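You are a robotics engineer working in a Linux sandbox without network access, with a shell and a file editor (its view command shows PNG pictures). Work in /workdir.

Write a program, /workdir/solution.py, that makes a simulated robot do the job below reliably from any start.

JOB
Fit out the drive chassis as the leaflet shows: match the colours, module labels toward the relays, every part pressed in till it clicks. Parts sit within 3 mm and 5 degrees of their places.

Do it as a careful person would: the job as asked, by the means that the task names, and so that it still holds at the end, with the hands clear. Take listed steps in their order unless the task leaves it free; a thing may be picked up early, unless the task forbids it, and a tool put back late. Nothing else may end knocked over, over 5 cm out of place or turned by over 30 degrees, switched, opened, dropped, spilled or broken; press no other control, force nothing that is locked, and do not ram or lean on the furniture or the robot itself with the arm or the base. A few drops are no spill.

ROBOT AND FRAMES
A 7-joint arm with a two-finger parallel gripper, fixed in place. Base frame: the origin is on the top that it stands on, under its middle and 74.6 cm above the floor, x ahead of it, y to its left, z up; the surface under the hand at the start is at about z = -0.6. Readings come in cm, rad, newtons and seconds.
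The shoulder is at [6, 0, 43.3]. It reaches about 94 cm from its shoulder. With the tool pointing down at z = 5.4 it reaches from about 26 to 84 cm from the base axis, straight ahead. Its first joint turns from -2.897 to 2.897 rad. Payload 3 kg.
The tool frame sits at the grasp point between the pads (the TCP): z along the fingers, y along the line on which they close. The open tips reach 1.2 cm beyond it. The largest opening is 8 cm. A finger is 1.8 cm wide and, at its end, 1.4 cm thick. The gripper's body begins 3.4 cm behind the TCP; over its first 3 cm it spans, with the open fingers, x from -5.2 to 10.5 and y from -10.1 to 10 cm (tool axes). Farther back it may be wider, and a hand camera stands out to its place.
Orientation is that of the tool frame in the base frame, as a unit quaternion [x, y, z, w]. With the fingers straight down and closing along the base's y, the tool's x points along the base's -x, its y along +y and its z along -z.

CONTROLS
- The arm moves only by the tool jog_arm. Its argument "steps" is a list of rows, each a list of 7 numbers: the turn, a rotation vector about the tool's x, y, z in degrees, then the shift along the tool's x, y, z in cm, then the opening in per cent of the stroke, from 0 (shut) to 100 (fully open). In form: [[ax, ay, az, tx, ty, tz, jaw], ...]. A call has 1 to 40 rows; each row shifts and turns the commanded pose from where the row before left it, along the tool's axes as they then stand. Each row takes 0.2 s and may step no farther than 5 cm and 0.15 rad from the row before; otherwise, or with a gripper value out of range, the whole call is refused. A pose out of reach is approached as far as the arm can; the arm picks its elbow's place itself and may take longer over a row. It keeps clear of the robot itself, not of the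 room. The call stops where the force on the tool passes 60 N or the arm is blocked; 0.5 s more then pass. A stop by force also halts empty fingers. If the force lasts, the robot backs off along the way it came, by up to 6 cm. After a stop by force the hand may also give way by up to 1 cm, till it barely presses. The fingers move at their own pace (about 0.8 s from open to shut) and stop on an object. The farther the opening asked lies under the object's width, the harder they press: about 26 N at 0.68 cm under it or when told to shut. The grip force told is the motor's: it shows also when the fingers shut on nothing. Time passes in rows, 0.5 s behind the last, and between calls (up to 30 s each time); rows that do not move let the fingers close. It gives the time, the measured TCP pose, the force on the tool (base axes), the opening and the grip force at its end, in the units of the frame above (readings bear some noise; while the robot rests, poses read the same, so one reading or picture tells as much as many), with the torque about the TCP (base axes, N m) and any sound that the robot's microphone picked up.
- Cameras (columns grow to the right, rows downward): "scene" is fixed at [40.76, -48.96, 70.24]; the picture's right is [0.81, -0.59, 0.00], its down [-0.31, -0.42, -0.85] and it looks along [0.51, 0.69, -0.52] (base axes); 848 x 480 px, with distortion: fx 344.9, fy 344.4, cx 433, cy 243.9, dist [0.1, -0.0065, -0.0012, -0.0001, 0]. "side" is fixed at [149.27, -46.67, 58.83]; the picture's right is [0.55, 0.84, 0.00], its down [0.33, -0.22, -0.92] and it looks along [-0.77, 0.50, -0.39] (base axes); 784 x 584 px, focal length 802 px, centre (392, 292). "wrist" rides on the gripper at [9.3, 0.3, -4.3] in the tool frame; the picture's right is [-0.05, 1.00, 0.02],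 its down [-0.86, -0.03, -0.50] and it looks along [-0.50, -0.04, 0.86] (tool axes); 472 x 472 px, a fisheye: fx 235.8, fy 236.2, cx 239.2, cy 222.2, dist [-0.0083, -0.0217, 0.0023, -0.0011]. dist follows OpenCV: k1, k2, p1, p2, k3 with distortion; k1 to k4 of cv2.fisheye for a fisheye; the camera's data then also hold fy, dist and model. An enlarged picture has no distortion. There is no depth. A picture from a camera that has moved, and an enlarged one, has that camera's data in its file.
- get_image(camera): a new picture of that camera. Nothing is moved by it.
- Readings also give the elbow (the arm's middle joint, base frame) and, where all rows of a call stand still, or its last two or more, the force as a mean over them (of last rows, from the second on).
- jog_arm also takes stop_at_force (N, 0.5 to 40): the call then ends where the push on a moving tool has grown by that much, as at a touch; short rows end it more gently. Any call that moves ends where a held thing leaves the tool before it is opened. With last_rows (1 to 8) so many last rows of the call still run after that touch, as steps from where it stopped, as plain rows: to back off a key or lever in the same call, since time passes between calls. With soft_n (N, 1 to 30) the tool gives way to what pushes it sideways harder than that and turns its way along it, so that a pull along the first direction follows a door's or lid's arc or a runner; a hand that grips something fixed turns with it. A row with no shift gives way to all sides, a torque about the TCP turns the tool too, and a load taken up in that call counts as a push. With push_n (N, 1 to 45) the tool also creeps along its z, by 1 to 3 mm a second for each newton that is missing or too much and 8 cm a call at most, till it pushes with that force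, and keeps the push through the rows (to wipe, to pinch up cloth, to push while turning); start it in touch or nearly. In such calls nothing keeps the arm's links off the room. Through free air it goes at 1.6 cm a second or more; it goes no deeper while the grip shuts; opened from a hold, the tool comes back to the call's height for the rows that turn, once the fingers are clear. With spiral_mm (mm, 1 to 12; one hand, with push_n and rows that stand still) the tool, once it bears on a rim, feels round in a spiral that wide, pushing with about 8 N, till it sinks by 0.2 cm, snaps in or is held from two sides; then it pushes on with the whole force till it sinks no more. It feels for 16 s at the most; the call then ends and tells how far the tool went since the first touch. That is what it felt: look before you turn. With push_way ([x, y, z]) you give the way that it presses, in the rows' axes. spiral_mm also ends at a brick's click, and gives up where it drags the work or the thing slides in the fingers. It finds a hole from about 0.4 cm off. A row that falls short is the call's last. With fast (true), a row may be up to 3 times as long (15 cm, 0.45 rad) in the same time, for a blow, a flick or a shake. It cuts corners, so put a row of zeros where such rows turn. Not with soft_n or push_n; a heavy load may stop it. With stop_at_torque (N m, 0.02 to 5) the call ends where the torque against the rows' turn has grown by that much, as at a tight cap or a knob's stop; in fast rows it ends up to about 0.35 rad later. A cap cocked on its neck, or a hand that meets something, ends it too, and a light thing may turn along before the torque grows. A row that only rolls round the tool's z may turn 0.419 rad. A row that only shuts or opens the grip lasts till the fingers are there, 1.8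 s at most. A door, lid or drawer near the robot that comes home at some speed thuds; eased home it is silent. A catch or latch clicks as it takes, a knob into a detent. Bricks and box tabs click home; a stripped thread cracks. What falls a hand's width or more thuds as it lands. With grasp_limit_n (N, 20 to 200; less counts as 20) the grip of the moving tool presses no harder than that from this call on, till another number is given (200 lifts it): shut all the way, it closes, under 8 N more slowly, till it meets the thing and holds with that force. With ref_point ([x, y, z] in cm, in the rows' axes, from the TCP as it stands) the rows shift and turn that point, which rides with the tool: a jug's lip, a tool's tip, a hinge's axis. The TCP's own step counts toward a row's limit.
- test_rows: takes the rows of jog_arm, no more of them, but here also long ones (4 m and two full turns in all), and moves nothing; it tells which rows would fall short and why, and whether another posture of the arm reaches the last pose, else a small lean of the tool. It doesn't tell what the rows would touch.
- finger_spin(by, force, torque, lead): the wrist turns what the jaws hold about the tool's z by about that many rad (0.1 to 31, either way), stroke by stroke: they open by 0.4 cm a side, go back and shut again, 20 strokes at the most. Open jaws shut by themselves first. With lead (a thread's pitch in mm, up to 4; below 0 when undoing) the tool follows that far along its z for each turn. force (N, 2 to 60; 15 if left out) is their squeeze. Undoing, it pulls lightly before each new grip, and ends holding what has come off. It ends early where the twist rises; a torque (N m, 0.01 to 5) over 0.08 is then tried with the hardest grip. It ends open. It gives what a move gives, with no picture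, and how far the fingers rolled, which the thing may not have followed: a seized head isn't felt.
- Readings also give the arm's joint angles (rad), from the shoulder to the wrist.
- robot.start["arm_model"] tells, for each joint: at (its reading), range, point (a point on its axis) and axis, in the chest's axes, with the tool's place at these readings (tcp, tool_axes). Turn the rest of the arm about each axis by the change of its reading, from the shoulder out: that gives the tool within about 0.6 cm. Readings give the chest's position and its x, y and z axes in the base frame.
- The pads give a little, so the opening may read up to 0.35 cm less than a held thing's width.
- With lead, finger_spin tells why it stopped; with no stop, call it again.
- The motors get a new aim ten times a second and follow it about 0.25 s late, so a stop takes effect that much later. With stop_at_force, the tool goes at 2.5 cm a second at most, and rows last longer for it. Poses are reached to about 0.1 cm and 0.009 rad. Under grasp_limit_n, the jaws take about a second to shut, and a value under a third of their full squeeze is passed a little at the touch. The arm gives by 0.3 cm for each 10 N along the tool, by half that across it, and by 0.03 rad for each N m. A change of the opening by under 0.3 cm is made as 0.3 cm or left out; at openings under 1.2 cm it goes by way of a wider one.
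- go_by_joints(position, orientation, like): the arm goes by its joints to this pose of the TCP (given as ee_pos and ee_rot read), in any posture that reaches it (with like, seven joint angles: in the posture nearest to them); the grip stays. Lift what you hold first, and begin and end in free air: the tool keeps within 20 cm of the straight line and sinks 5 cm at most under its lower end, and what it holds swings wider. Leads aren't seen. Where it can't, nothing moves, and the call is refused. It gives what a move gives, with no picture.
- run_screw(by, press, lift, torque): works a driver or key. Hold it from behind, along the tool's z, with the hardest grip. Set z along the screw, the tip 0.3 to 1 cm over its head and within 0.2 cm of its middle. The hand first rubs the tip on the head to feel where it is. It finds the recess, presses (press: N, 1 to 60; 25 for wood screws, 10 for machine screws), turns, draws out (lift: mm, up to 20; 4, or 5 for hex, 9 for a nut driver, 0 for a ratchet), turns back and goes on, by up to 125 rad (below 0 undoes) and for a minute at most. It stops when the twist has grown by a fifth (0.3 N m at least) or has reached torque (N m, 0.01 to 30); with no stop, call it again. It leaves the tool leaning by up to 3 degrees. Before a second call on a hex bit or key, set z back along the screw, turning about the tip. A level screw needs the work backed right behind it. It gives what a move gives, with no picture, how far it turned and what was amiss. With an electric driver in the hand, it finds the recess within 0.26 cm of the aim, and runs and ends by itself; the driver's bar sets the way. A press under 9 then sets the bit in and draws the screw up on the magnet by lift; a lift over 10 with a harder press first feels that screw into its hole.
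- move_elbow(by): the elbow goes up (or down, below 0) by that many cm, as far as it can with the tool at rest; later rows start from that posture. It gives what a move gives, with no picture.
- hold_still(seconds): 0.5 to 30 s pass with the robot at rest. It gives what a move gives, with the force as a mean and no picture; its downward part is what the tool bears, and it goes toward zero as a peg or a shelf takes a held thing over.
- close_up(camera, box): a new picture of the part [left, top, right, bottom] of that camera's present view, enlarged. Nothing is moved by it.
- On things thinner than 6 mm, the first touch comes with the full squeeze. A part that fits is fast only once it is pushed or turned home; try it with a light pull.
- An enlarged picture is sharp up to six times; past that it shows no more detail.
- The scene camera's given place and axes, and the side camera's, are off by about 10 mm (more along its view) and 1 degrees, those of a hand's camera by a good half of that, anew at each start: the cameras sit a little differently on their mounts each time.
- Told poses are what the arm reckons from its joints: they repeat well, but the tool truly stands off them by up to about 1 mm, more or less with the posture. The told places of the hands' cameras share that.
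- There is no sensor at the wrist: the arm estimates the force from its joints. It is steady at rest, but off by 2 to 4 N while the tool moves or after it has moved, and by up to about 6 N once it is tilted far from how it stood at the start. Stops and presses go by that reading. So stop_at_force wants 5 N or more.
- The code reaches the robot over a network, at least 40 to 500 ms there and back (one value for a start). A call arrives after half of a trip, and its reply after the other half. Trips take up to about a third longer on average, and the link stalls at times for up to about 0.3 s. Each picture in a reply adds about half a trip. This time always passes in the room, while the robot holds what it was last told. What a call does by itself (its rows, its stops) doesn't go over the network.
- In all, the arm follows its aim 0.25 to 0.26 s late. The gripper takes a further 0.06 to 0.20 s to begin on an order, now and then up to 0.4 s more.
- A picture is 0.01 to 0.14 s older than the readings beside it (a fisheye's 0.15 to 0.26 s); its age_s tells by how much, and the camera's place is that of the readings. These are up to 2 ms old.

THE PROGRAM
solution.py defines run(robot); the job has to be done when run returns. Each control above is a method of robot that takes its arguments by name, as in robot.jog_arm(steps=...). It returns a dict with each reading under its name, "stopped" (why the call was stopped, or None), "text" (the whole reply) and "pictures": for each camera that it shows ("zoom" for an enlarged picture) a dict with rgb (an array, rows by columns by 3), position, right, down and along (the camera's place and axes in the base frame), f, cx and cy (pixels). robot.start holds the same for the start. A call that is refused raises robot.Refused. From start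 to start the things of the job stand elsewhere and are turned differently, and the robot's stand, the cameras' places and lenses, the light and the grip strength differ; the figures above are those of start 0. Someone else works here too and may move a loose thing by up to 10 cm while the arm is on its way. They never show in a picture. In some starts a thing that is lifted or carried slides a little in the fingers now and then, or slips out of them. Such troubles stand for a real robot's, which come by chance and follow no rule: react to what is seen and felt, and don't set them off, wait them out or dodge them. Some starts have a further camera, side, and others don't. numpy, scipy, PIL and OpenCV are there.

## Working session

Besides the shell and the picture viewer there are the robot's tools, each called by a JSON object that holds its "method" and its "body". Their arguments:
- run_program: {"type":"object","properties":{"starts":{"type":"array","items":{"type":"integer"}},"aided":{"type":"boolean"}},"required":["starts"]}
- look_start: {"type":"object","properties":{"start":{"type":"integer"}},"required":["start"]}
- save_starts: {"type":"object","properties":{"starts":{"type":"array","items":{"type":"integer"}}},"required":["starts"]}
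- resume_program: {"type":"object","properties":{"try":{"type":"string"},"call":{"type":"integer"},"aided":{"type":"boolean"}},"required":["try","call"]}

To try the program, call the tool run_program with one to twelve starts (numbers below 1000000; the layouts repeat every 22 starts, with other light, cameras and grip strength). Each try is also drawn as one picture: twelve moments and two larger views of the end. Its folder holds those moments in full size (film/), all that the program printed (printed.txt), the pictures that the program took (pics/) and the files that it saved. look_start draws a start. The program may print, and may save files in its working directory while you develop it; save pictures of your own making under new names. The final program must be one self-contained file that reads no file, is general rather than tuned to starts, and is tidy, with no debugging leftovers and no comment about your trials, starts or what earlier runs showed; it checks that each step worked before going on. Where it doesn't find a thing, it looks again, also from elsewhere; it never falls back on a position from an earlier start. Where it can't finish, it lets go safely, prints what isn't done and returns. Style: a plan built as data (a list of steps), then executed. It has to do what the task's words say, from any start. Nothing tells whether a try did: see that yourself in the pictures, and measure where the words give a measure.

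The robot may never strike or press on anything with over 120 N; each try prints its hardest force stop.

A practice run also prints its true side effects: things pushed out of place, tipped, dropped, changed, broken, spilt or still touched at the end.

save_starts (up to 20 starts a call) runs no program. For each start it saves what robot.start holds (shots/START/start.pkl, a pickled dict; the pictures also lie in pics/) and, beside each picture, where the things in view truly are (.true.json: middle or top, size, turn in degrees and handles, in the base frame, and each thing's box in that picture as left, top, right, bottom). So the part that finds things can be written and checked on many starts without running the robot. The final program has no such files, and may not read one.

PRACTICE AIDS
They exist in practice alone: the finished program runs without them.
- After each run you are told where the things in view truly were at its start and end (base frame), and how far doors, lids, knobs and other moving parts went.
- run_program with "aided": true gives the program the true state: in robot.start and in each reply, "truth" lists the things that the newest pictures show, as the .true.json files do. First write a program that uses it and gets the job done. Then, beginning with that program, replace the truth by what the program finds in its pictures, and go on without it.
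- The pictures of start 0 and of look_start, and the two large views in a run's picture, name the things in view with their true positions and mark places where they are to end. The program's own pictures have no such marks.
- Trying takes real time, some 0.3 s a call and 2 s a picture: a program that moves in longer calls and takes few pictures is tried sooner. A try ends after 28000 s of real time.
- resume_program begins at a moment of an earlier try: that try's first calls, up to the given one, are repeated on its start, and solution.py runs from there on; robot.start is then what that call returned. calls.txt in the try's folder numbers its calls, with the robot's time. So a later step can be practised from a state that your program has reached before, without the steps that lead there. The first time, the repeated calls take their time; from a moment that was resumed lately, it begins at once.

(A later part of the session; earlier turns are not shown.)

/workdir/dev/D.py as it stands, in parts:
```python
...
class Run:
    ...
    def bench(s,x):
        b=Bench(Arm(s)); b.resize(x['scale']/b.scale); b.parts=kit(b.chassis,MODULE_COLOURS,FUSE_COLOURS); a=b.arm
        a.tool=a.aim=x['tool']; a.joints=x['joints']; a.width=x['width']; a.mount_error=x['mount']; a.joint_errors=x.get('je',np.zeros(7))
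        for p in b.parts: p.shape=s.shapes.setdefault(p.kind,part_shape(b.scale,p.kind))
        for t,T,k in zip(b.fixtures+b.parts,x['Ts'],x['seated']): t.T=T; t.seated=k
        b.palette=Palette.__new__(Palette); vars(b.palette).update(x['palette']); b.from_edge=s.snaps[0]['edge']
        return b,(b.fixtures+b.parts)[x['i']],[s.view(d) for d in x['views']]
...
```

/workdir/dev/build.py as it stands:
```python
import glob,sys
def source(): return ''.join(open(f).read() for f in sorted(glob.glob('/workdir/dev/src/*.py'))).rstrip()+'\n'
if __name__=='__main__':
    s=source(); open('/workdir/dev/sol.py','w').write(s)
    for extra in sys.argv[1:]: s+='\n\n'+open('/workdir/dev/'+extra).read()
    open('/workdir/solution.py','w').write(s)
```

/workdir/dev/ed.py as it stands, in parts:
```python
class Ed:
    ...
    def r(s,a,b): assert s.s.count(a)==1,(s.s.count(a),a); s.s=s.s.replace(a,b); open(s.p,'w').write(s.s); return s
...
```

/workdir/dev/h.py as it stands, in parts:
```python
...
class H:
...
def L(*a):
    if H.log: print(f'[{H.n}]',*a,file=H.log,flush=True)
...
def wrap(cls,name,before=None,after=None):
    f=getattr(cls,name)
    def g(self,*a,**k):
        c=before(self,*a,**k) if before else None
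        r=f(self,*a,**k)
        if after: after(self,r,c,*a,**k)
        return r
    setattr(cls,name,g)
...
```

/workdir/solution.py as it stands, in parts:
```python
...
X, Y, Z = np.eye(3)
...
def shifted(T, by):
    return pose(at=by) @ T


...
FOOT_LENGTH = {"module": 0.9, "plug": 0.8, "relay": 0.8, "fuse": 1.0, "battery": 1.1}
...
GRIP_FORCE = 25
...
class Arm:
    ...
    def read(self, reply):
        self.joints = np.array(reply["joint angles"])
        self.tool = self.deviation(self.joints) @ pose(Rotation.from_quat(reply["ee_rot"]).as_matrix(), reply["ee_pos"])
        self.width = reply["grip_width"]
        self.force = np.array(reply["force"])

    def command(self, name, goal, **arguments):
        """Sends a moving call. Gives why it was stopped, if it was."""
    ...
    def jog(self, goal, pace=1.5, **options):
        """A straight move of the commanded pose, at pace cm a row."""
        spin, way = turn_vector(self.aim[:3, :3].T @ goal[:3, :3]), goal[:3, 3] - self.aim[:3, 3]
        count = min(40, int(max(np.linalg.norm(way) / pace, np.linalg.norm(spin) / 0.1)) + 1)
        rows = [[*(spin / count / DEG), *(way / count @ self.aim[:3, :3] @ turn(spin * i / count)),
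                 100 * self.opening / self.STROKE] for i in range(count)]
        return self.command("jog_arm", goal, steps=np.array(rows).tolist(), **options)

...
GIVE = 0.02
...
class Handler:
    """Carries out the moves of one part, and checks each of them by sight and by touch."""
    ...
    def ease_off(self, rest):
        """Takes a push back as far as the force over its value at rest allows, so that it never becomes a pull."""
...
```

```bash
cd /workdir/dev; sed -n 95,296p src/40_arm.py
```

```text
        cost = self.strain(q) + (0 if near is None else 0.05 * np.abs(q - near).sum(1))
        cost = np.where(reached & (self.link_room(q, obstacles) > 1.0), cost, np.inf).reshape(-1, count)
        return q.reshape(-1, count, 7)[np.arange(len(cost)), cost.argmin(1)], cost.min(1)

    def halfway(self, a, b):
        """A posture between these two, at their mean height, with the line on which the fingers close level."""
        A, T, B = self.forward(np.linspace(a, b, 3))[0]
        levelling = np.arcsin(T[2, 1].clip(-1, 1)) * unit(np.cross(Z, T[:3, 1]))
        return self.solve(nudged(T, np.r_[levelling, ((A + B) / 2 - T)[2, 3] * Z])[None], (a + b) / 2, 0)[0][0]

    def level_way(self, a, b, splits=3):
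        """Postures that lead from a to b with that line kept nearly level."""
        slopes = np.abs(self.forward(np.linspace(a, b, 9))[0][:, 2, 1])
        if splits == 0 or slopes.max() < max(slopes[0], slopes[-1]) + 0.12:
            return [b]
        middle = self.halfway(a, b)
        return self.level_way(a, middle, splits - 1) + self.level_way(middle, b, splits - 1)


def room_for(boxes, tools, obstacles, enough=3.0):
    """The clearance of each box that rides on the tool, for each of the tool's poses."""
    return obstacles.clearance(tools[..., None, :, :] @ boxes.poses, boxes.halves, enough)


class Arm:
    """Moves the robot and takes its wrist pictures."""

    STROKE = 8.0

    def __init__(self, robot):
        self.robot = robot
        self.model = Kinematics(robot.start)
        self.opening = self.STROKE
        self.load = Boxes()
        self.clicked = False
        self.mount_error, self.joint_errors = np.eye(4), np.zeros(7)
        self.read(robot.start)
        self.aim = self.tool
        self.lens = View(robot.start["pictures"]["wrist"], self.joints)
        self.told_mount = inverse(self.tool) @ self.lens.told

    @property
    def mount(self):
        return self.told_mount @ self.mount_error

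    @property
    def holding(self):
        return self.opening == 0 and self.width > 0.3

    def deviation(self, q):
        """What turns a told pose into the true one, in this posture."""
        true, told = self.model.forward(np.array([q + self.joint_errors, q]))[0]
        return true @ inverse(told)

    def correct(self, views):
        for view in views:
            view.camera = self.deviation(view.joints) @ view.told @ self.mount_error

    def read(self, reply):
        self.joints = np.array(reply["joint angles"])
        self.tool = self.deviation(self.joints) @ pose(Rotation.from_quat(reply["ee_rot"]).as_matrix(), reply["ee_pos"])
        self.width = reply["grip_width"]
        self.force = np.array(reply["force"])

    def command(self, name, goal, **arguments):
        """Sends a moving call. Gives why it was stopped, if it was."""
        try:
            reply = getattr(self.robot, name)(**arguments)
        except self.robot.Refused as refusal:
            raise Refusal(f"a move was refused: {refusal}") from None
        self.read(reply)
        for sound in re.findall(r"\b(snap|click|pop)", " ".join(re.findall("heard:.*", reply["text"]))):
            self.clicked = sound != "pop"
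        self.aim = self.tool if reply["stopped"] or goal is None else goal
        return reply["stopped"]

    def jog(self, goal, pace=1.5, **options):
        """A straight move of the commanded pose, at pace cm a row."""
        spin, way = turn_vector(self.aim[:3, :3].T @ goal[:3, :3]), goal[:3, 3] - self.aim[:3, 3]
        count = min(40, int(max(np.linalg.norm(way) / pace, np.linalg.norm(spin) / 0.1)) + 1)
        rows = [[*(spin / count / DEG), *(way / count @ self.aim[:3, :3] @ turn(spin * i / count)),
                 100 * self.opening / self.STROKE] for i in range(count)]
        return self.command("jog_arm", goal, steps=np.array(rows).tolist(), **options)

    def glide(self, goal, pace, **options):
        """A straight move that isn't to be stopped."""
        if why := self.jog(goal, pace, **options):
            raise Setback(why)

    def grip(self, opening):
        self.opening = float(np.clip(opening, 0, self.STROKE))
        self.jog(self.aim, grasp_limit_n=GRIP_FORCE)

    def settle(self):
        self.command("hold_still", self.aim, seconds=0.5)

    def route(self, goal, q, obstacles):
        """Postures that lead to q clear of the obstacles, or None.

        A part is carried level: should it come loose, it then drops clear instead of wedging and shooting out.
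        """
        riders = hand_boxes(max(self.width, self.opening)) + self.load

        def room(postures):
            tools = self.model.forward(postures)[0]
            return np.minimum(room_for(riders, tools, obstacles).min(1), self.model.link_room(postures, obstacles))

        ends = np.array([self.joints, q])
        at_ends = room(ends)

        def clear(a, b):
            postures = np.linspace(a, b, int(np.abs(a - b).max() / 0.025) + 2)
            from_ends = np.abs(postures[:, None] - ends).max(2)
            return (room(postures) > np.minimum(1.5, (at_ends - 0.15 + 2 * from_ends).min(1))).all()

        def by_way_of(*stops):
            legs = zip((self.joints, *stops), (*stops, q))
            stops = [posture for a, b in legs for posture in (self.model.level_way(a, b) if self.holding else [b])]
            return stops if all(clear(a, b) for a, b in zip([self.joints] + stops, stops)) else None

        def raised(T, posture, height, outward):
            away = unit((T[:3, 3] - self.model.shoulder) * (1, 1, 0))
            target = shifted(T, Z * max(0, height - T[2, 3]) + outward * away)
            found, reached = self.model.solve(target[None], posture, 3)
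            return found[0] if reached[0] else posture

        if way := by_way_of():
            return way
        top = max(self.tool[2, 3], goal[2, 3])
        for rise, outward in ((1, 0), (3, 0), (6, 0), (11, 0), (11, 8), (18, 5), (26, 5), (36, 5), (36, -6)):
            first, last = raised(self.tool, self.joints, top + rise, outward), raised(goal, q, top + rise, outward)
            middle = self.model.halfway(first, last)
            middle = raised(self.model.forward(middle[None])[0][0], middle, top + rise, outward)
            for stops in ([last], [first], [first, last], [first, middle, last]):
                if way := by_way_of(*stops):
                    return way
        return None

    def travel(self, goal, obstacles, q=None):
        """Goes by the joints to the goal. Tells whether there was a way."""
        if q is None:
            found, cost = self.model.postures(goal[None], obstacles, self.joints)
            if np.isinf(cost[0]) or room_for(hand_boxes(self.width) + self.load, goal, obstacles).min() < 1.0:
                return False
            q = found[0]
        stops = self.route(goal, q, obstacles)
        try:
            for posture in stops or ():
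                self.swing(posture, goal if posture is q else None)
        except Refusal:
            return False
        return stops is not None

    def swing(self, q, goal=None, longest=1.5):
        """A move by the joints, in legs short enough for the arm to take the direct way."""
        postures = np.linspace(self.joints, q, int(np.abs(q - self.joints).max() / longest) + 2)[1:]
        tools = self.model.forward(postures)[0]
        if goal is not None:
            tools[-1] = goal
        for T, posture in zip(tools, postures):
            told = inverse(self.deviation(posture)) @ T
            try:
                why = self.command("go_by_joints", T, position=told[:3, 3].tolist(), like=posture.tolist(),
                                   orientation=Rotation.from_matrix(told[:3, :3]).as_quat().tolist())
            except Refusal:
                if longest < 0.3:
                    raise
                why = self.swing(posture, T, longest / 2.5)
            if why:
                raise Setback(why)

    def develop(self, picture):
        view = View(picture, self.joints)
        self.correct([view])
        view.hand = hand_boxes(self.width + 0.4)[:7].moved(self.tool).grown(0.1)
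        return view

    def wide_view(self):
        return self.develop(self.robot.get_image(camera="wrist")["pictures"]["wrist"])

    def close_view(self, point, radius):
        """An enlarged picture of what lies within the radius of the point."""
        lens = self.lens
        lens.camera = self.tool @ self.mount
        half = max(30, lens.focal[0] * np.arctan2(radius, np.linalg.norm(point - lens.eye)))
        half = min(half, 0.55 * lens.focal[0])
        off = lens.project(point) - lens.centre
        while np.linalg.norm(np.abs(off) + half) > 0.92 * lens.focal[0]:
            off *= 0.95
        box = np.clip([lens.centre + off - half, lens.centre + off + half], 0, lens.size)
        reply = self.robot.close_up(camera="wrist", box=[int(v) for v in box.ravel()])
        return self.develop(reply["pictures"]["zoom"])

    def facing_down(self, point, yaw=0.0, pitch=0.0, roll=0.0):
        """Tool axes over the point; at zero degrees the camera is on the robot's side."""
        inward = turn(Z * yaw * DEG) @ unit((self.model.shoulder - point) * (1, 1, 0))
        return np.column_stack([inward, np.cross(inward, Z), -Z]) @ turn(X * roll * DEG) @ turn(Y * pitch * DEG)

    def with_camera_at(self, eye, axes):
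        return pose(axes, eye - axes @ self.mount[:3, 3])
```

```bash
cd /workdir/dev; python3 a25.py 020 031; grep -h -B4 -A3 "limit at \(7\|8\|9\|10\)[0-9]" ../runs/02[4-9]*/log.txt ../runs/03*/log.txt | cut -c1-190 | head -90
```

```text
972
0 20 m:164/0/0 d0.24 p:133/1/0 d0.36 r:57/0/0 d0.25 f:98/0/0 d0.27 b:47/0/0 d0.19
20 25 m:44/0/0 d0.31 p:46/2/0 d0.42 r:39/1/0 d0.30 f:17/0/0 d0.36 b:7/0/0 d0.09
25 29 m:19/0/0 d0.44 p:26/1/0 d0.42 r:34/1/0 d0.37 f:2/0/0 d0.35 b:5/0/0 d0.14
29 33 m:29/0/0 d0.45 p:32/7/5 d0.42 r:34/0/0 d0.43 f:8/0/0 d0.43 b:5/0/0 d0.36
33 37 m:18/0/0 d0.47 p:29/5/3 d0.40 r:33/4/3 d0.39 f:5/2/1 d0.43 b:2/0/0 d0.07
37 60 m:5/0/0 d0.54 p:8/2/0 d0.47 r:8/1/1 d0.42 f:6/2/2 d0.47 b:3/1/1 d0.41
F43 d0.42 side0.10 Fs1 g23 STOP104 b 24:210
F39 d0.41 side0.28 Fs6 g52 STOP102 f 31:257
F30 d0.39 side0.03 Fs2 g25 STOP91 p 31:255
F30 d0.35 side0.05 Fs2 g48 STOP85 p 24:198
F49 d0.75 side0.36 Fs2 g23 STOP82 f 24:213
F34 d0.32 side0.09 Fs1 g35 STOP77 p 20:175
F32 d0.38 side0.03 Fs4 g25 STOP76 p 31:257
F35 d0.34 side0.06 Fs2 g21 STOP74 r 20:166
F36 d0.34 side0.06 Fs4 g40 STOP74 p 26:221
F36 d0.38 side0.08 Fs2 g22 STOP72 f 26:215
F32 d0.34 side0.02 Fs4 g24 STOP70 p 23:191
F39 d0.32 side0.03 Fs0 g43 STOP69 r 24:192
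F34 d0.35 side0.02 Fs3 g22 STOP69 r 24:197
F30 d0.43 side0.02 Fs5 g25 STOP66 p 23:182
F34 d0.39 side0.06 Fs4 g22 STOP66 r 24:196
F36 d0.55 side0.08 Fs7 g22 STOP64 p 24:209
[60, 60, 60, 60, 60, 60, 60, 60, 60, 60, 60, 60, 61, 62, 64, 66, 66, 69, 69, 70, 72, 74, 74, 76, 77, 82, 85, 91, 102, 104]
[1233]    . jog 1 [48.07  4.8   9.29] F [-3.  0. 29.] w 1.47 23 
[1234]    truth white terminal plug (48.1, 4.8, 7.9) 104.0 1
[1234]    . jog 1 [48.08  4.82  9.19] F [-2.  1. 30.] w 1.47 23 
[1235]    truth white terminal plug (48.0, 4.8, 7.5) 104.0 0
[1235]    . jog 1 [48.03  4.8   8.84] F [-0.  0.  1.] w 1.45 48 heard: snap stopped in row 1: the force on the tool passed its limit at 85 N (the readings are from after the stop)
[1236]    . jog 1 [48.04  4.8   8.84] F [-3. -0.  8.] w 1.45 48 
[1237]    . jog 1 [48.04  4.81  8.84] F [-5. -0. 15.] w 1.45 48 
[1238]    . jog 1 [48.04  4.81  8.84] F [-1.  0.  3.] w 1.45 49 
--
[1514]    truth clock battery (39.3, 53.9, 3.2) 63.0 7
[1514]    . jog 1 [39.34 54.14  4.15] F [-1. -2. 42.] w 1.59 23 
[1515]    . jog 1 [39.34 54.14  4.15] F [-0. -1. 43.] w 1.59 22 
[1516]    truth clock battery (39.3, 53.8, 3.0) 62.0 3
[1516]    . jog 1 [39.34 54.04  3.73] F [ 1. -0.  1.] w 1.62 23 heard: snap stopped in row 1: the force on the tool passed its limit at 104 N (the readings are from after the stop)
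[1517]    . jog 1 [39.34 54.04  3.73] F [-1. -4.  8.] w 1.62 24 
[1518]    . jog 1 [39.34 54.04  3.73] F [-1. -2. 11.] w 1.62 23 
[1519]    . jog 1 [39.34 54.04  3.73] F [-0. -3.  6.] w 1.62 23 
--
[1269]    . jog 1 [48.27 17.96  5.13] F [ 0. -2. 46.] w 1.13 23 
[1270]    . jog 1 [48.28 17.96  5.12] F [-0. -2. 49.] w 1.13 23 
[1271]    truth red flat fuse (50.8, 18.7, 3.3) -163.0 1
[1271]    truth blue flat fuse (47.9, 17.8, 3.3) -163.0 2
[1271]    . jog 1 [47.94 17.85  4.37] F [ 3. -1. -2.] w 1.14 23 heard: snap stopped in row 1: the force on the tool passed its limit at 82 N (the readings are from after the stop)
[1272]    . jog 1 [47.94 17.85  4.37] F [-1. -2.  8.] w 1.14 23 
[1273]    . jog 1 [47.95 17.85  4.37] F [-0. -3. 12.] w 1.14 23 
[1274]    . jog 1 [47.95 17.86  4.37] F [ 0. -2.  5.] w 1.14 23 
--
[1189]    . jog 1 [38.19 32.82  4.26] F [ 3. -0. 26.] w 1.05 22 
[1190]    . jog 1 [38.19 32.84  4.2 ] F [-0. -2. 30.] w 1.08 23 
[1191]    . jog 1 [38.18 32.86  4.19] F [-2. -3. 34.] w 1.08 22 
[1192]    . jog 1 [38.18 32.86  4.18] F [-1. -2. 36.] w 1.08 23 
[1193]    . jog 1 [38.17 32.78  3.8 ] F [ 3. -1.  2.] w 1.05 22 heard: snap stopped in row 1: the force on the tool passed its limit at 72 N (the readings are from after the stop)
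[1194]    . jog 1 [38.17 32.78  3.8 ] F [ 0. -3.  9.] w 1.05 22 
[1195]    . jog 1 [38.17 32.79  3.8 ] F [-1. -5. 15.] w 1.05 22 
[1196]    . jog 1 [38.17 32.79  3.8 ] F [ 1. -3.  7.] w 1.05 22 
--
[925]    . jog 1 [61.36 14.51  8.65] F [ 1. -1. 27.] w 1.48 25 
[926]    . jog 1 [61.36 14.51  8.65] F [ 0. -1. 28.] w 1.45 40 
[927]    . jog 1 [61.38 14.5   8.65] F [-3. -1. 34.] w 1.45 40 
[928]    . jog 1 [61.37 14.5   8.65] F [-3. -2. 36.] w 1.45 40 
[929]    . jog 1 [61.31 14.49  8.31] F [-2. -0.  2.] w 1.45 40 heard: snap stopped in row 1: the force on the tool passed its limit at 74 N (the readings are from after the stop)
[930]    . jog 1 [61.33 14.49  8.3 ] F [-3. -1.  7.] w 1.45 41 
[931]    . jog 1 [61.34 14.51  8.29] F [-3. -2. 11.] w 1.45 40 
[932]    . jog 1 [61.37 14.51  8.29] F [-6. -3. 19.] w 1.45 40 
--
[683]    . jog 1 [49.57  4.63  9.25] F [-3. -1. 28.] w 1.51 25 
[684]    . jog 1 [49.57  4.63  9.25] F [-2. -1. 30.] w 1.51 25 
[685]    truth yellow drive module (50.7, 5.2, 3.9) 115.0 0
[685]    truth yellow terminal plug (49.6, 4.6, 7.6) 115.0 0
[685]    . jog 1 [49.56  4.6   8.86] F [ 1.  2. -2.] w 1.51 25 heard: snap stopped in row 1: the force on the tool passed its limit at 91 N (the readings are from after the stop)
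[686]    truth yellow drive module (50.8, 5.2, 3.9) 115.0 0
[686]    . jog 1 [49.56  4.6   8.86] F [-1.  1.  4.] w 1.48 65 
[687]    . jog 1 [49.57  4.6   8.86] F [-4.  1. 12.] w 1.48 65 
--
[544]    . jog 1 [64.66 12.76 10.19] F [-2. -2. 28.] w 1.54 25 
[545]    . jog 1 [64.67 12.76 10.19] F [-3. -2. 32.] w 1.54 25 
[546]    truth yellow drive module (53.6, 10.7, 4.8) -163.0 0
[546]    truth white terminal plug (64.6, 12.7, 8.4) -163.0 1
[546]    . jog 1 [64.64 12.76  9.81] F [-1. -2. -1.] w 1.54 25 heard: snap stopped in row 1: the force on the tool passed its limit at 76 N (the readings are from after the stop)
[547]    truth white terminal plug (64.7, 12.7, 8.4) -163.0 1
[547]    . jog 1 [64.66 12.76  9.81] F [-2. -2.  5.] w 1.51 52 
[548]    . jog 1 [64.68 12.77  9.81] F [-4. -3.  9.] w 1.51 52 
--
[1056]    . jog 1 [51.13 18.74  5.36] F [-3. -3. 37.] w 1.07 52 
[1057]    truth red flat fuse (50.9, 18.7, 3.6) -163.0 7
[1057]    . jog 1 [51.13 18.74  5.36] F [-4. -4. 39.] w 1.07 52 
[1058]    truth red flat fuse (50.8, 18.7, 3.3) -163.0 2
[1058]    . jog 1 [50.86 18.67  4.95] F [-0. -1. -2.] w 1.07 52 heard: snap stopped in row 1: the force on the tool passed its limit at 102 N (the readings are from after the stop)
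[1059]    . jog 1 [50.88 18.68  4.95] F [-4. -1.  4.] w 1.07 52 
[1060]    . jog 1 [50.87 18.68  4.95] F [-5. -2. 11.] w 1.07 52 
[1061]    . jog 1 [50.87 18.68  4.95] F [-5. -1.  4.] w 1.07 52 
```

```bash
cd /workdir/dev; cat ed.py; sed -n 1,25p t21.py; cat f5.py; grep -n "FOOT_LENGTH" src/* | head -4; grep -h "push True" ../runs/031_start257/log.txt | awk '{printf "%s ", $6}'; echo; for r in ../runs/02[4-9]*/ ../runs/031*/; do [ -f $r/log.txt ] && echo -n "$(basename $r | cut -c10-): $(grep -h 'push True True' $r/log.txt | awk '$6>32{n++}END{print n+0}')  "; done; df -h /workdir | tail -1
```

```text
class Ed:
    def __init__(s,p): import glob; s.p=glob.glob('/workdir/dev/src/'+p+'*')[0] if p[0].isdigit() else p; s.s=open(s.p).read()
    def r(s,a,b): assert s.s.count(a)==1,(s.s.count(a),a); s.s=s.s.replace(a,b); open(s.p,'w').write(s.s); return s
    def cut(s,a,b,new):
        i=s.s.index(a); j=s.s.index(b,i) if b else len(s.s); s.s=s.s[:i]+new+s.s[j:]; open(s.p,'w').write(s.s); return s
from D import *
class Light(Run):
    def __init__(s,nm): s.start=unpack(pickle.load(open(f'/workdir/runs/{nm}/replies.pkl','rb'))[1]); s.snaps=[dict(x,views=[]) for x in loadall(f'/workdir/runs/{nm}/snaps.pkl')]; s.shapes={}
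if __name__=='__main__':
  for a in sys.argv[1:]:
    run,k,n=a.split(':'); r=Light(f'{run}_start{k}'); b,p,_=r.bench(r.at(int(n),'plan')); arm=b.arm; pl=Planner(b,p); g=pl.picks(); aw=g.costs.min(initial=16); d=aw>4 and pl.drag(aw); m=None if d else pl.choose(g)
    h=Handler(b,p)
    for goal in [d[0]] if d else [p.T@m.grip.tools,m.T@m.grip.tools]:
        above=h.above(shifted(goal,5*Z)); q0,c0=arm.model.postures(goal[None],b.obstacles(p),arm.joints,0)
        q,c=arm.model.postures(goal[None],b.obstacles(p),arm.joints,(above-goal)[2,3]); q2,ok=arm.model.solve(above[None],q[0],3)
        rt=arm.route(above,q2[0],b.things()+slab(b.table+CRUISE))
        print(a,p.name,'drag' if d else '',goal[:3,3].round(),'lift',(above-goal)[2,3].round(1),c0.round(1),c.round(1),ok,rt and len(rt),q0[0].round(1),arm.joints.round(1))
H.mode='A'
Arm.holding=property(lambda s: s.width>s.opening+(0.3 if s.opening==0 else 0.2))
def _after_hold(s,r,c,T):
    a=s.arm
    if H.mode=='B' and a.opening==0 and a.width>1.7: a.grip(a.width-0.38)
wrap(Handler,'hold',after=_after_hold)
def cycles(bench):
    mods=list(bench.parts[:4]); n=0
    while mods and time.time()-H.t0<1500:
        part=mods[0]; h=Handler(bench,part); n+=1; H.mode='AB'[n//2%2]; L('MODE',H.mode)
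        try:
            if part.T is None: mods.pop(0); continue
            pl=Planner(bench,part); pl.grips=pl.grips[(abs(pl.grips.tools[:,1,1])>.9)&(pl.grips.tools[:,2,0]>.8)&(pl.grips.costs<4)]
            g=pl.picks(); standing=part.T[2,2]>.9
            goals=[x for side in (X,-X) for x in pl.rests(pl.face_up(side))[:1]] if standing else pl.rests(Z)[:1]
            m=min((pl.best_move(g,x) for x in goals),key=lambda m:m.cost) if len(g.costs) else None
            if m and m.cost<np.inf: L('PLAN',part.name,saym(part,m)); h.carry_out(m); part.misses=0
            else:
                part.misses=getattr(part,'misses',0)+1
                if part.misses>2 or not h.advance(False): mods.append(mods.pop(0))
                if part.misses>5: mods.remove(part)
        except TROUBLES as why:
            for k in range(2):
                try:
                    h.fresh_grip=False; h.recover(); break
                except TROUBLES as why:
                    if part.T is None: break
_plan_for=plan_for
def plan_for(parts,trays): return _plan_for(parts,trays)[:15]+[(cycles,),(withdraw,)]
src/20_shapes.py:8:FOOT_LENGTH = {"module": 0.9, "plug": 0.8, "relay": 0.8, "fuse": 1.0, "battery": 1.1}
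src/80_planning.py:264:        rim = seat[0, 2, 3] + part.shape.low[2] + FOOT_LENGTH[part.kind] * self.bench.scale
src/85_handling.py:186:        rim = FOOT_LENGTH[self.part.kind] * self.bench.scale - 0.12
12.9 11.3 8.8 7.5 31.8 31.6 25.6 27.7 30.3 34.9 25.8 39.1 25.8 11.9 
192: 3  196: 2  197: 2  198: 2  200: 3  201: 1  206: 0  209: 4  210: 1  213: 2  217: 1  224: 4  193: 0  194: 5  199: 0  203: 5  204: 2  205: 0  207: 4  208: 0  211: 1  212: 0  214: 1  220: 2  215: 4  216: 3  218: 4  219: 0  221: 3  222: 4  223: 1  228: 2  231: 2  232: 1  239: 1  242: 3  194: 0  203: 0  204: 0  214: 0  217: 0  239: 2  149: 0  167: 0  189: 0  198: 0  202: 0  216: 0  255: 3  257: 2  261: 0  /dev/vda        252G   29G   53G  36% /
```

```bash
cd /workdir/dev; python3 - <<'E'
from ed import Ed
e=Ed('60')
e.r('''class Palette:
''','''def burnt(rgb):
    """Whether pixels are of a warm colour and so bright that their red is cut off. Orange then looks yellow."""
    return (rgb[..., 0] > 245) & (rgb[..., 2] < 215)


class Palette:
''')
e.r('''        darkest = {"white"''','''        if colour == "orange":
            away["yellow"] += burnt(rgb)
        darkest = {"white"''')
e.r('''        return min(1, shares @ (2''','''        trust = shares * np.where(burnt(rgb), 0.05, 1)
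        shares = trust * shares.sum() / (trust.sum() + 1e-6)
        return min(1, shares @ (2''')
E
cat > f6.py <<'E'
def push2(self, goal, hardest):
    arm, rest = self.arm, self.arm.force
    rim = FOOT_LENGTH[self.part.kind] * self.bench.scale - 0.12
    taps=[(0.25,0.65,0),(0.3,1.0,0.5),(0.3,1.4,0.9)] if hardest>20 else []
    for _ in range(34):
        force, height = arm.force - rest, arm.tool[2, 3] - goal[2, 3]
        if force[2] > min(hardest, 10 if arm.clicked else hardest if height < rim else 18) or height < -1.6:
            break
        if taps and force[2]>17 and height<rim:
            loaded=arm.aim
            while taps and not arm.clicked:
                g,extra,back=taps.pop(0)
                base=shifted(arm.aim,(arm.tool-arm.aim)[2,3]*Z)
                arm.jog(shifted(base,g*Z),0.4)
                down=-Z@arm.aim[:3,:3]
                rows=[[0,0,0,*(down*(g+extra)),0]]+([[0,0,0,*(-down*back),0]] if back else [])
                arm.command('jog_arm',shifted(base,(back-extra)*Z),steps=np.array(rows).tolist())
                L('TAP',self.part.name,g,extra,'height %.2f rim %.2f'%(height,rim),arm.clicked)
            continue
        step = GIVE * force * (1, 1, 0) - (0.25 if force[2] < 12 else 0.15) * Z
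        stopped = arm.jog(shifted(arm.aim, step), grasp_limit_n=GRIP_FORCE + int(100 * np.clip(0.3 - height, 0, 1)))
        if stopped and not arm.clicked:
            break
    self.ease_off(rest)
    return arm.clicked or arm.tool[2, 3] - goal[2, 3] < 0.25
Handler.push=push2
wrap(Handler,'push',lambda s,*a:setattr(H,'F',0),lambda s,r,c,g,*a:L('  push',r,s.arm.clicked,'peak',H.F,'left %.2f'%(s.arm.tool[2,3]-g[2,3])))
E
python3 build.py h.py f6.py; python3 -c "import ast;ast.parse(open('/workdir/solution.py').read())"; grep -h "push True" ../runs/02?_start207/log.txt | awk '{printf "%s ", $6}'
```

```text
12.9 12.8 10.1 18.3 25.9 26.1 24.5 35.2 34.9 32.3 34.8 15.5 15.2 18.2 
```

{"method": "run_program", "body": {"starts": [257,268], "aided": true}}

```text
start 257: the program ran to its end; ended at 1825 s after 1290 calls; force stops 1, the hardest at 64 N; side effects: none; picture: runs/033_start257/film.png
truly, at the start (base frame, cm): drive chassis middle [55.2, 15.0, 2.3], turned -163.0 degrees; white power module middle [47.5, -23.0, 3.7], turned 180.0 degrees; orange drive module middle [73.1, -4.1, 1.9], turned -22.0 degrees; yellow drive module middle [62.1, 4.5, 2.1], turned -73.0 degrees; teal drive module middle [40.1, -12.5, 1.3], turned 178.0 degrees; white terminal plug middle [64.9, 31.4, 0.8], turned 180.0 degrees; orange terminal plug middle [67.6, 34.3, 0.8], turned -105.0 degrees; yellow terminal plug middle [50.3, 37.9, 2.5], turned -83.0 degrees; teal terminal plug middle [63.1, 41.6, 0.8], turned -173.0 degrees; plug-in relay middle [51.1, 31.9, 3.3], turned -78.0 degrees; plug-in relay middle [49.5, 43.8, 3.3], turned -83.0 degrees; plug-in relay middle [35.2, 27.2, 1.1], turned 116.0 degrees; red flat fuse middle [38.5, 53.0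, 0.5], turned 40.0 degrees; blue flat fuse middle [27.8, 39.1, 0.5], turned 168.0 degrees; clock battery middle [39.2, 44.8, 3.7], turned -140.0 degrees; drive chassis leaflet middle [24.5, 5.4, 13.3], turned 94.0 degrees
truly, at the end (base frame, cm): drive chassis middle [55.2, 15.0, 2.3], turned -163.0 degrees; white power module middle [64.3, 14.0, 4.8], turned -163.0 degrees; orange drive module middle [58.9, 12.3, 4.8], turned -163.0 degrees; yellow drive module middle [53.6, 10.7, 4.8], turned -163.0 degrees; teal drive module middle [48.2, 9.1, 4.8], turned -163.0 degrees; white terminal plug middle [64.7, 12.7, 8.4], turned -163.0 degrees; orange terminal plug middle [59.3, 11.1, 8.5], turned -163.0 degrees; yellow terminal plug middle [53.9, 9.5, 8.4], turned -163.0 degrees; teal terminal plug middle [48.6, 7.9, 8.4], turned -163.0 degrees; plug-in relay middle [58.5, 21.0, 3.9], turned -163.0 degrees; plug-in relay middle [54.4, 19.8, 3.8], turned 17.0 degrees; plug-in relay middle [62.4, 22.2, 3.8], turned -163.0 degrees; red flat fuse middle [50.8, 18.7, 3.3], turned -162.0 degrees; blue flat fuse middle [47.9, 17.8, 3.3], turned -163.0 degrees; clock battery middle [44.6, 16.8, 3.3], turned 12.0 degrees; chassis module board middle [56.4, -11.5, 1.0], turned 88.0 degrees
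1290 1982 ++++++++++++++

start 268: the program ran to its end; ended at 5597 s after 3793 calls; force stops 0; side effects: none; picture: runs/033_start268/film.png
truly, at the start (base frame, cm): drive chassis middle [52.6, 19.7, 1.3], turned 111.0 degrees; white power module middle [47.5, -21.6, 0.3], turned -100.0 degrees; orange drive module middle [59.3, -18.7, 0.3], turned -106.0 degrees; yellow drive module middle [69.7, 3.5, 0.3], turned -135.0 degrees; teal drive module middle [39.4, 4.9, 0.9], turned 121.0 degrees; white terminal plug middle [54.9, 36.4, -0.2], turned -92.0 degrees; orange terminal plug middle [60.6, 49.4, -0.2], turned -122.0 degrees; yellow terminal plug middle [49.0, 32.9, -0.2], turned 4.0 degrees; teal terminal plug middle [58.8, 44.5, -0.2], turned -166.0 degrees; plug-in relay middle [46.9, 40.4, 2.2], turned -79.0 degrees; plug-in relay middle [40.5, 56.7, 0.1], turned -148.0 degrees; plug-in relay middle [38.3, 32.6, 0.1], turned 177.0 degrees; red flat fuse middle [28.7, 51.0, -0.5], turned 30.0 degrees; blue flat fuse middle [31.1, 40.1, -0.5], turned -74.0 degrees; clock battery middle [38.6, 51.1, 2.6], turned 118.0 degrees; chassis module board middle [54.3, -4.3, 0.0], turned 101.0 degrees
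truly, at the end (base frame, cm): drive chassis middle [52.6, 19.7, 1.3], turned 111.0 degrees; white power module middle [52.2, 11.0, 3.7], turned 111.0 degrees; orange drive module middle [50.3, 16.0, 3.7], turned 111.0 degrees; yellow drive module middle [48.4, 21.0, 3.7], turned 111.0 degrees; teal drive module middle [46.6, 26.1, 3.7], turned 111.0 degrees; white terminal plug middle [51.0, 10.5, 7.2], turned -70.0 degrees; orange terminal plug middle [49.1, 15.6, 7.2], turned -70.0 degrees; yellow terminal plug middle [47.3, 20.6, 7.2], turned 111.0 degrees; teal terminal plug middle [93.0, 12.7, -0.2], turned -53.0 degrees; plug-in relay middle [60.0, 13.3, 2.7], turned -69.0 degrees; plug-in relay middle [57.1, 20.8, 2.7], turned -69.0 degrees; plug-in relay middle [58.6, 17.0, 2.7], turned -69.0 degrees; red flat fuse middle [55.9, 24.2, 2.2], turned 110.0 degrees; blue flat fuse middle [54.9, 26.9, 2.2], turned -69.0 degrees; clock battery middle [53.7, 30.0, 2.2], turned -21.0 degrees
3793 5274 ++++-++-++++++ 291s 321:t in the fingers 329:t in the fingers 912:it wasn't found 1076:it wasn't found 1228:it wasn't found 1388:it wasn't found 1515:n't where it was 1523:n't where it was 1646s 1865s 1930:o way to take it 1940:o way to take it 1953:o way to take it 1966:o way to take it 1979:o way to take it 1992
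```

```bash
cd /workdir/dev; grep -h -E "TAP|push (True|False)" ../runs/033_start257/log.txt | cut -c1-90; echo; grep -h -E "TAP|push (True|False)" ../runs/033_start268/log.txt | cut -c1-90
```

```text
[250]   push True True peak 8.8 left 0.03
[344]   push True True peak 10.0 left -0.01
[378]   push True True peak 5.5 left 0.18
[470]   push True True peak 8.3 left 0.05
[538] TAP white plug 0.25 0.65 height 0.59 rim 0.68 False
[540] TAP white plug 0.3 1.0 height 0.59 rim 0.68 False
[542] TAP white plug 0.3 1.4 height 0.59 rim 0.68 False
[555]   push True True peak 32.4 left -0.02
[648] TAP orange plug 0.25 0.65 height 0.50 rim 0.68 False
[650] TAP orange plug 0.3 1.0 height 0.50 rim 0.68 False
[652] TAP orange plug 0.3 1.4 height 0.50 rim 0.68 False
[663]   push True True peak 29.4 left -0.29
[695] TAP yellow plug 0.25 0.65 height 0.45 rim 0.68 False
[697] TAP yellow plug 0.3 1.0 height 0.45 rim 0.68 False
[699] TAP yellow plug 0.3 1.4 height 0.45 rim 0.68 False
[709]   push True True peak 31.2 left -0.28
[798] TAP teal plug 0.25 0.65 height 0.51 rim 0.68 False
[800] TAP teal plug 0.3 1.0 height 0.51 rim 0.68 False
[802] TAP teal plug 0.3 1.4 height 0.51 rim 0.68 False
[805]   push True True peak 18.2 left -0.07
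[899] TAP relay K1 0.25 0.65 height 0.59 rim 0.68 False
[901] TAP relay K1 0.3 1.0 height 0.59 rim 0.68 False
[903] TAP relay K1 0.3 1.4 height 0.59 rim 0.68 False
[915]   push True True peak 33.5 left -0.32
[947] TAP relay K2 0.25 0.65 height 0.54 rim 0.68 False
[949] TAP relay K2 0.3 1.0 height 0.54 rim 0.68 False
[951] TAP relay K2 0.3 1.4 height 0.54 rim 0.68 False
[966]   push True True peak 38.4 left -0.10
[1001] TAP relay K3 0.25 0.65 height 0.57 rim 0.68 False
[1003] TAP relay K3 0.3 1.0 height 0.57 rim 0.68 False
[1005] TAP relay K3 0.3 1.4 height 0.57 rim 0.68 False
[1013]   push True True peak 27.3 left -0.04
[1108] TAP red fuse 0.25 0.65 height 0.46 rim 0.88 False
[1110] TAP red fuse 0.3 1.0 height 0.46 rim 0.88 False
[1112] TAP red fuse 0.3 1.4 height 0.46 rim 0.88 False
[1125]   push True True peak 41.0 left -0.41
[1217] TAP blue fuse 0.25 0.65 height 0.42 rim 0.88 False
[1219] TAP blue fuse 0.3 1.0 height 0.42 rim 0.88 False
[1221] TAP blue fuse 0.3 1.4 height 0.42 rim 0.88 False
[1229]   push True True peak 29.6 left -0.27
[1264]   push True True peak 11.2 left 0.02

[427]   push True True peak 9.1 left 0.04
[508]   push True True peak 12.1 left 0.03
[572]   push True True peak 9.2 left -0.00
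[633]   push True True peak 9.3 left 0.11
[720] TAP white plug 0.25 0.65 height 0.38 rim 0.65 False
[722] TAP white plug 0.3 1.0 height 0.38 rim 0.65 False
[724] TAP white plug 0.3 1.4 height 0.38 rim 0.65 True
[728]   push True True peak 22.5 left -0.04
[1475] TAP orange plug 0.25 0.65 height 0.26 rim 0.65 False
[1477] TAP orange plug 0.3 1.0 height 0.26 rim 0.65 True
[1479]   push True True peak 21.9 left -0.12
[1716]   push False False peak 22.0 left 1.19
[1732]   push True True peak 16.4 left 0.10
[1764] TAP orange plug 0.25 0.65 height 0.21 rim 0.65 False
[1766] TAP orange plug 0.3 1.0 height 0.21 rim 0.65 True
[1769]   push True True peak 23.1 left -0.13
[1835] TAP yellow plug 0.25 0.65 height 0.50 rim 0.65 False
[1837] TAP yellow plug 0.3 1.0 height 0.50 rim 0.65 False
[1839] TAP yellow plug 0.3 1.4 height 0.50 rim 0.65 False
[1847]   push True True peak 34.8 left -0.12
[2085]   push False False peak 26.2 left 0.67
[2096]   push False False peak 24.0 left 0.67
[2109] TAP relay K1 0.25 0.65 height 0.63 rim 0.65 False
[2111] TAP relay K1 0.3 1.0 height 0.63 rim 0.65 False
[2113] TAP relay K1 0.3 1.4 height 0.63 rim 0.65 False
[2121]   push True True peak 27.2 left 0.04
[2214] TAP relay K2 0.25 0.65 height 0.63 rim 0.65 False
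[2216] TAP relay K2 0.3 1.0 height 0.63 rim 0.65 False
[2218] TAP relay K2 0.3 1.4 height 0.63 rim 0.65 False
[2226]   push True True peak 34.0 left -0.00
[2347] TAP relay K3 0.25 0.65 height 0.62 rim 0.65 False
[2349] TAP relay K3 0.3 1.0 height 0.62 rim 0.65 False
[2351] TAP relay K3 0.3 1.4 height 0.62 rim 0.65 False
[2362]   push True True peak 37.4 left -0.05
[2455]   push True True peak 16.6 left 0.00
[2557]   push True True peak 18.3 left 0.07
[3768]   push True True peak 19.5 left -0.04
```

```bash
cd /workdir/dev; W=170 ./lg 033_start268 280 335 'truth|\. (go_|hol)' | head -60; echo ......; W=170 ./lg 033_start268 705 800 'truth|\. (go_|hol)' | head -60
```

```text
[282] sight 0.96 d[-0.01 -0.01 0.02] r[ 0. -0. 0.2]
[283] . jog 15 12 [ 47.27 -22.48 3.57] F [-1. 2. 3.] w 7.75 0 
[284] sight 0.93 d[ 0. 0.01 -0.01] r[ 0. -0. -0.1]
[285] . jog 2 [ 47.25 -22.5 3.25] F [1. 2. 2.] w 7.75 0 
[286] . jog 9 8 [ 47.27 -22.45 1.1 ] F [-2. 1. 2.] w 7.75 0 
[287] . jog 1 [ 47.27 -22.44 1.09] F [-2. 1. 2.] w 6.14 25 
[288] . jog 6 [ 47.32 -22.49 3.12] F [-0. 2. -3.] w 6.14 24 
[289] . jog 3 [ 47.29 -22.5 6.18] F [-0. 2. -2.] w 6.14 24 
[291] SETBACK the held thing left the tool; the commanded pose is now the measured one
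white module: the held thing left the tool; the commanded pose is now the measured one
[293] . jog 1 [ 46.23 -24.59 8.94] F [1. 1. 1.] w 0.0 10 
[293] let go at [ 46.48 -24.33 7.84] up[-0.86 0. 0.51] in holder [-32.21 18.49 4.37] click False
[294] . jog 6 [ 46.19 -24.58 10.88] F [-0. 2. 1.] w 0.0 11 
[295] . jog 3 [ 46.22 -24.57 13.83] F [0. 2. 1.] w 0.0 11 
[301] INSPECT white module [ 46.48 -24.33 0.03] 0.91 [ 46.74 -27.22 0.37] up[-1. -0.01 0. ]
[301] PLAN white module y-29/+60 o1.6 w6.15>stand:6 tcp[-0.82 0. 0.94] to[ 48. -35. 2.01] 421
[302] . jog 1 [ 51.91 -28.52 12.49] F [ 0. 1. -0.] w 7.72 0 
[306] sight 0.96 d[-0.01 -0.03 0.03] r[ 0. -0. 0.4]
[307] . jog 14 12 [ 46.43 -28.03 3.69] F [-1. 0. 4.] w 7.72 0 
[308] sight 0.92 d[ 0.01 0.05 -0.07] r[ 0. -0. -0.1]
[309] . jog 2 [ 46.41 -28.03 3.32] F [-2. 2. 3.] w 7.72 0 
[310] . jog 9 8 [ 46.38 -27.95 1.15] F [-0. 1. 3.] w 7.72 0 
[311] . jog 1 [ 46.38 -27.95 1.16] F [-1. 2. 2.] w 6.14 24 
[312] . jog 6 [ 46.36 -27.99 3.19] F [-1. 2. -2.] w 6.14 24 
[313] . jog 3 [ 46.43 -27.91 6.16] F [ 0. 3. -1.] w 6.14 25 
[321] SETBACK it can't be made out in the fingers
white module: it can't be made out in the fingers
[323] measure 0.63 d[ 0.03 -0.01 0.01] r[ 0.3 -0. -0.2] [ 47.95 -35.01 7.02] up[ 0. -0. 1.]
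[323] PLAN white module y+60/+59 o1.6 w6.15>stand:6 tcp[-0.89 -0.01 0.88] to[ 48. -35. 2.01] 465
[329] SETBACK it can't be made out in the fingers
white module: it can't be made out in the fingers
[333] . jog 5 10 [ 47.94 -35.81 5.85] F [-2. 3. -2.] w 6.14 24 
[335] . jog 16 7 [ 48.03 -35.79 2.91] F [-2. 4. 2.] w 6.14 24 
......
[706] measure 0.88 d[-0.01 -0.01 0.04] r[ 0.1 -0. 0. ] [51.09 10.4 12.1 ] up[-0. 0. 1.]
[707] refit white module 0.58 d[-0.08 0.03 0.1 ] r[-0. -0. 0.1]
[708] . jog 5 15 [50.8 10.49 10.96] F [0. 0. 2.] w 1.46 21 
[709] measure 0.91 d[ 0.03 -0.01 -0.01] r[0.1 2.3 0.3] [50.93 10.46 9.67] up[ 0. -0.04 1. ]
[710] refit white module 0.61 d[-0.03 -0.02 0. ] r[-0. -0. 0.1]
[711] . jog 4 [50.77 10.43 10.25] F [0. 0. 0.] w 1.46 21 
[712] . jog 2 [50.76 10.42 10. ] F [1. 0. 2.] w 1.46 20 
[713] . jog 17 7 [50.83 10.43 9.24] F [0. 1. 5.] w 1.46 21 stopped in row 10: touch
[714] . jog 1 [50.86 10.44 9.17] F [-1. -0. 9.] w 1.46 20 
[715] . jog 1 [50.87 10.46 9.12] F [-0. -1. 14.] w 1.46 20 
[716] . jog 1 [50.88 10.47 9.08] F [-2. -0. 19.] w 1.46 21 
[717] . jog 1 [50.88 10.44 9.03] F [-3. 1. 22.] w 1.46 21 
[718] . jog 1 [50.89 10.44 8.97] F [-4. 1. 22.] w 1.46 20 
[719] . jog 3 [50.7 10.38 9.24] F [1. 0. 3.] w 1.46 21 
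[720] . jog 1 [50.74 10.4 9.01] F [-1. -1. 20.] w 1.46 20 
[720] TAP white plug 0.25 0.65 height 0.38 rim 0.65 False
[721] . jog 3 [50.62 10.39 9.23] F [3. 0. 3.] w 1.46 21 
[722] . jog 2 [50.8 10.43 8.87] F [ 2. 0. 18.] w 1.46 21 
[722] TAP white plug 0.3 1.0 height 0.38 rim 0.65 False
[723] . jog 2 [50.72 10.38 9.2 ] F [2. 2. 5.] w 1.46 20 
[724] . jog 2 [50.79 10.4 8.56] F [4. 5. 8.] w 1.46 21 heard: snap
[724] TAP white plug 0.3 1.4 height 0.38 rim 0.65 True
[725] . jog 1 [50.79 10.4 8.56] F [ 0. 3. 14.] w 1.46 20 
[726] . jog 1 [50.8 10.41 8.55] F [-2. 0. 18.] w 1.46 21 
[727] . jog 2 [50.81 10.41 8.55] F [-1. 2. 9.] w 1.46 21 
[728] . jog 1 [50.81 10.41 8.55] F [-0. 3. 6.] w 1.46 21 
[728] push True True peak 22.5 left -0.04
[729] . jog 1 [50.79 10.4 8.53] F [0. 3. 0.] w 2.76 0 
[729] let go at [50.99 10.41 7.26] up[-0. 0. 1.] in holder [-0.03 -0.01 -0.04] click True
[730] . jog 6 [50.72 10.39 10.31] F [-1. 2. 1.] w 2.76 0 
[731] . jog 3 [50.73 10.38 13.34] F [ 0. -1. 1.] w 2.76 0 
[741] refit chassis 0.74 d[ 0.01 0.02 -0.02] r[-0. 0. 0.1]
[750] INSPECT white plug [50.97 10.43 7.3 ] 0.68 None
[798] INSPECT white plug [66. 2.5 0.13] 0.13 None
```

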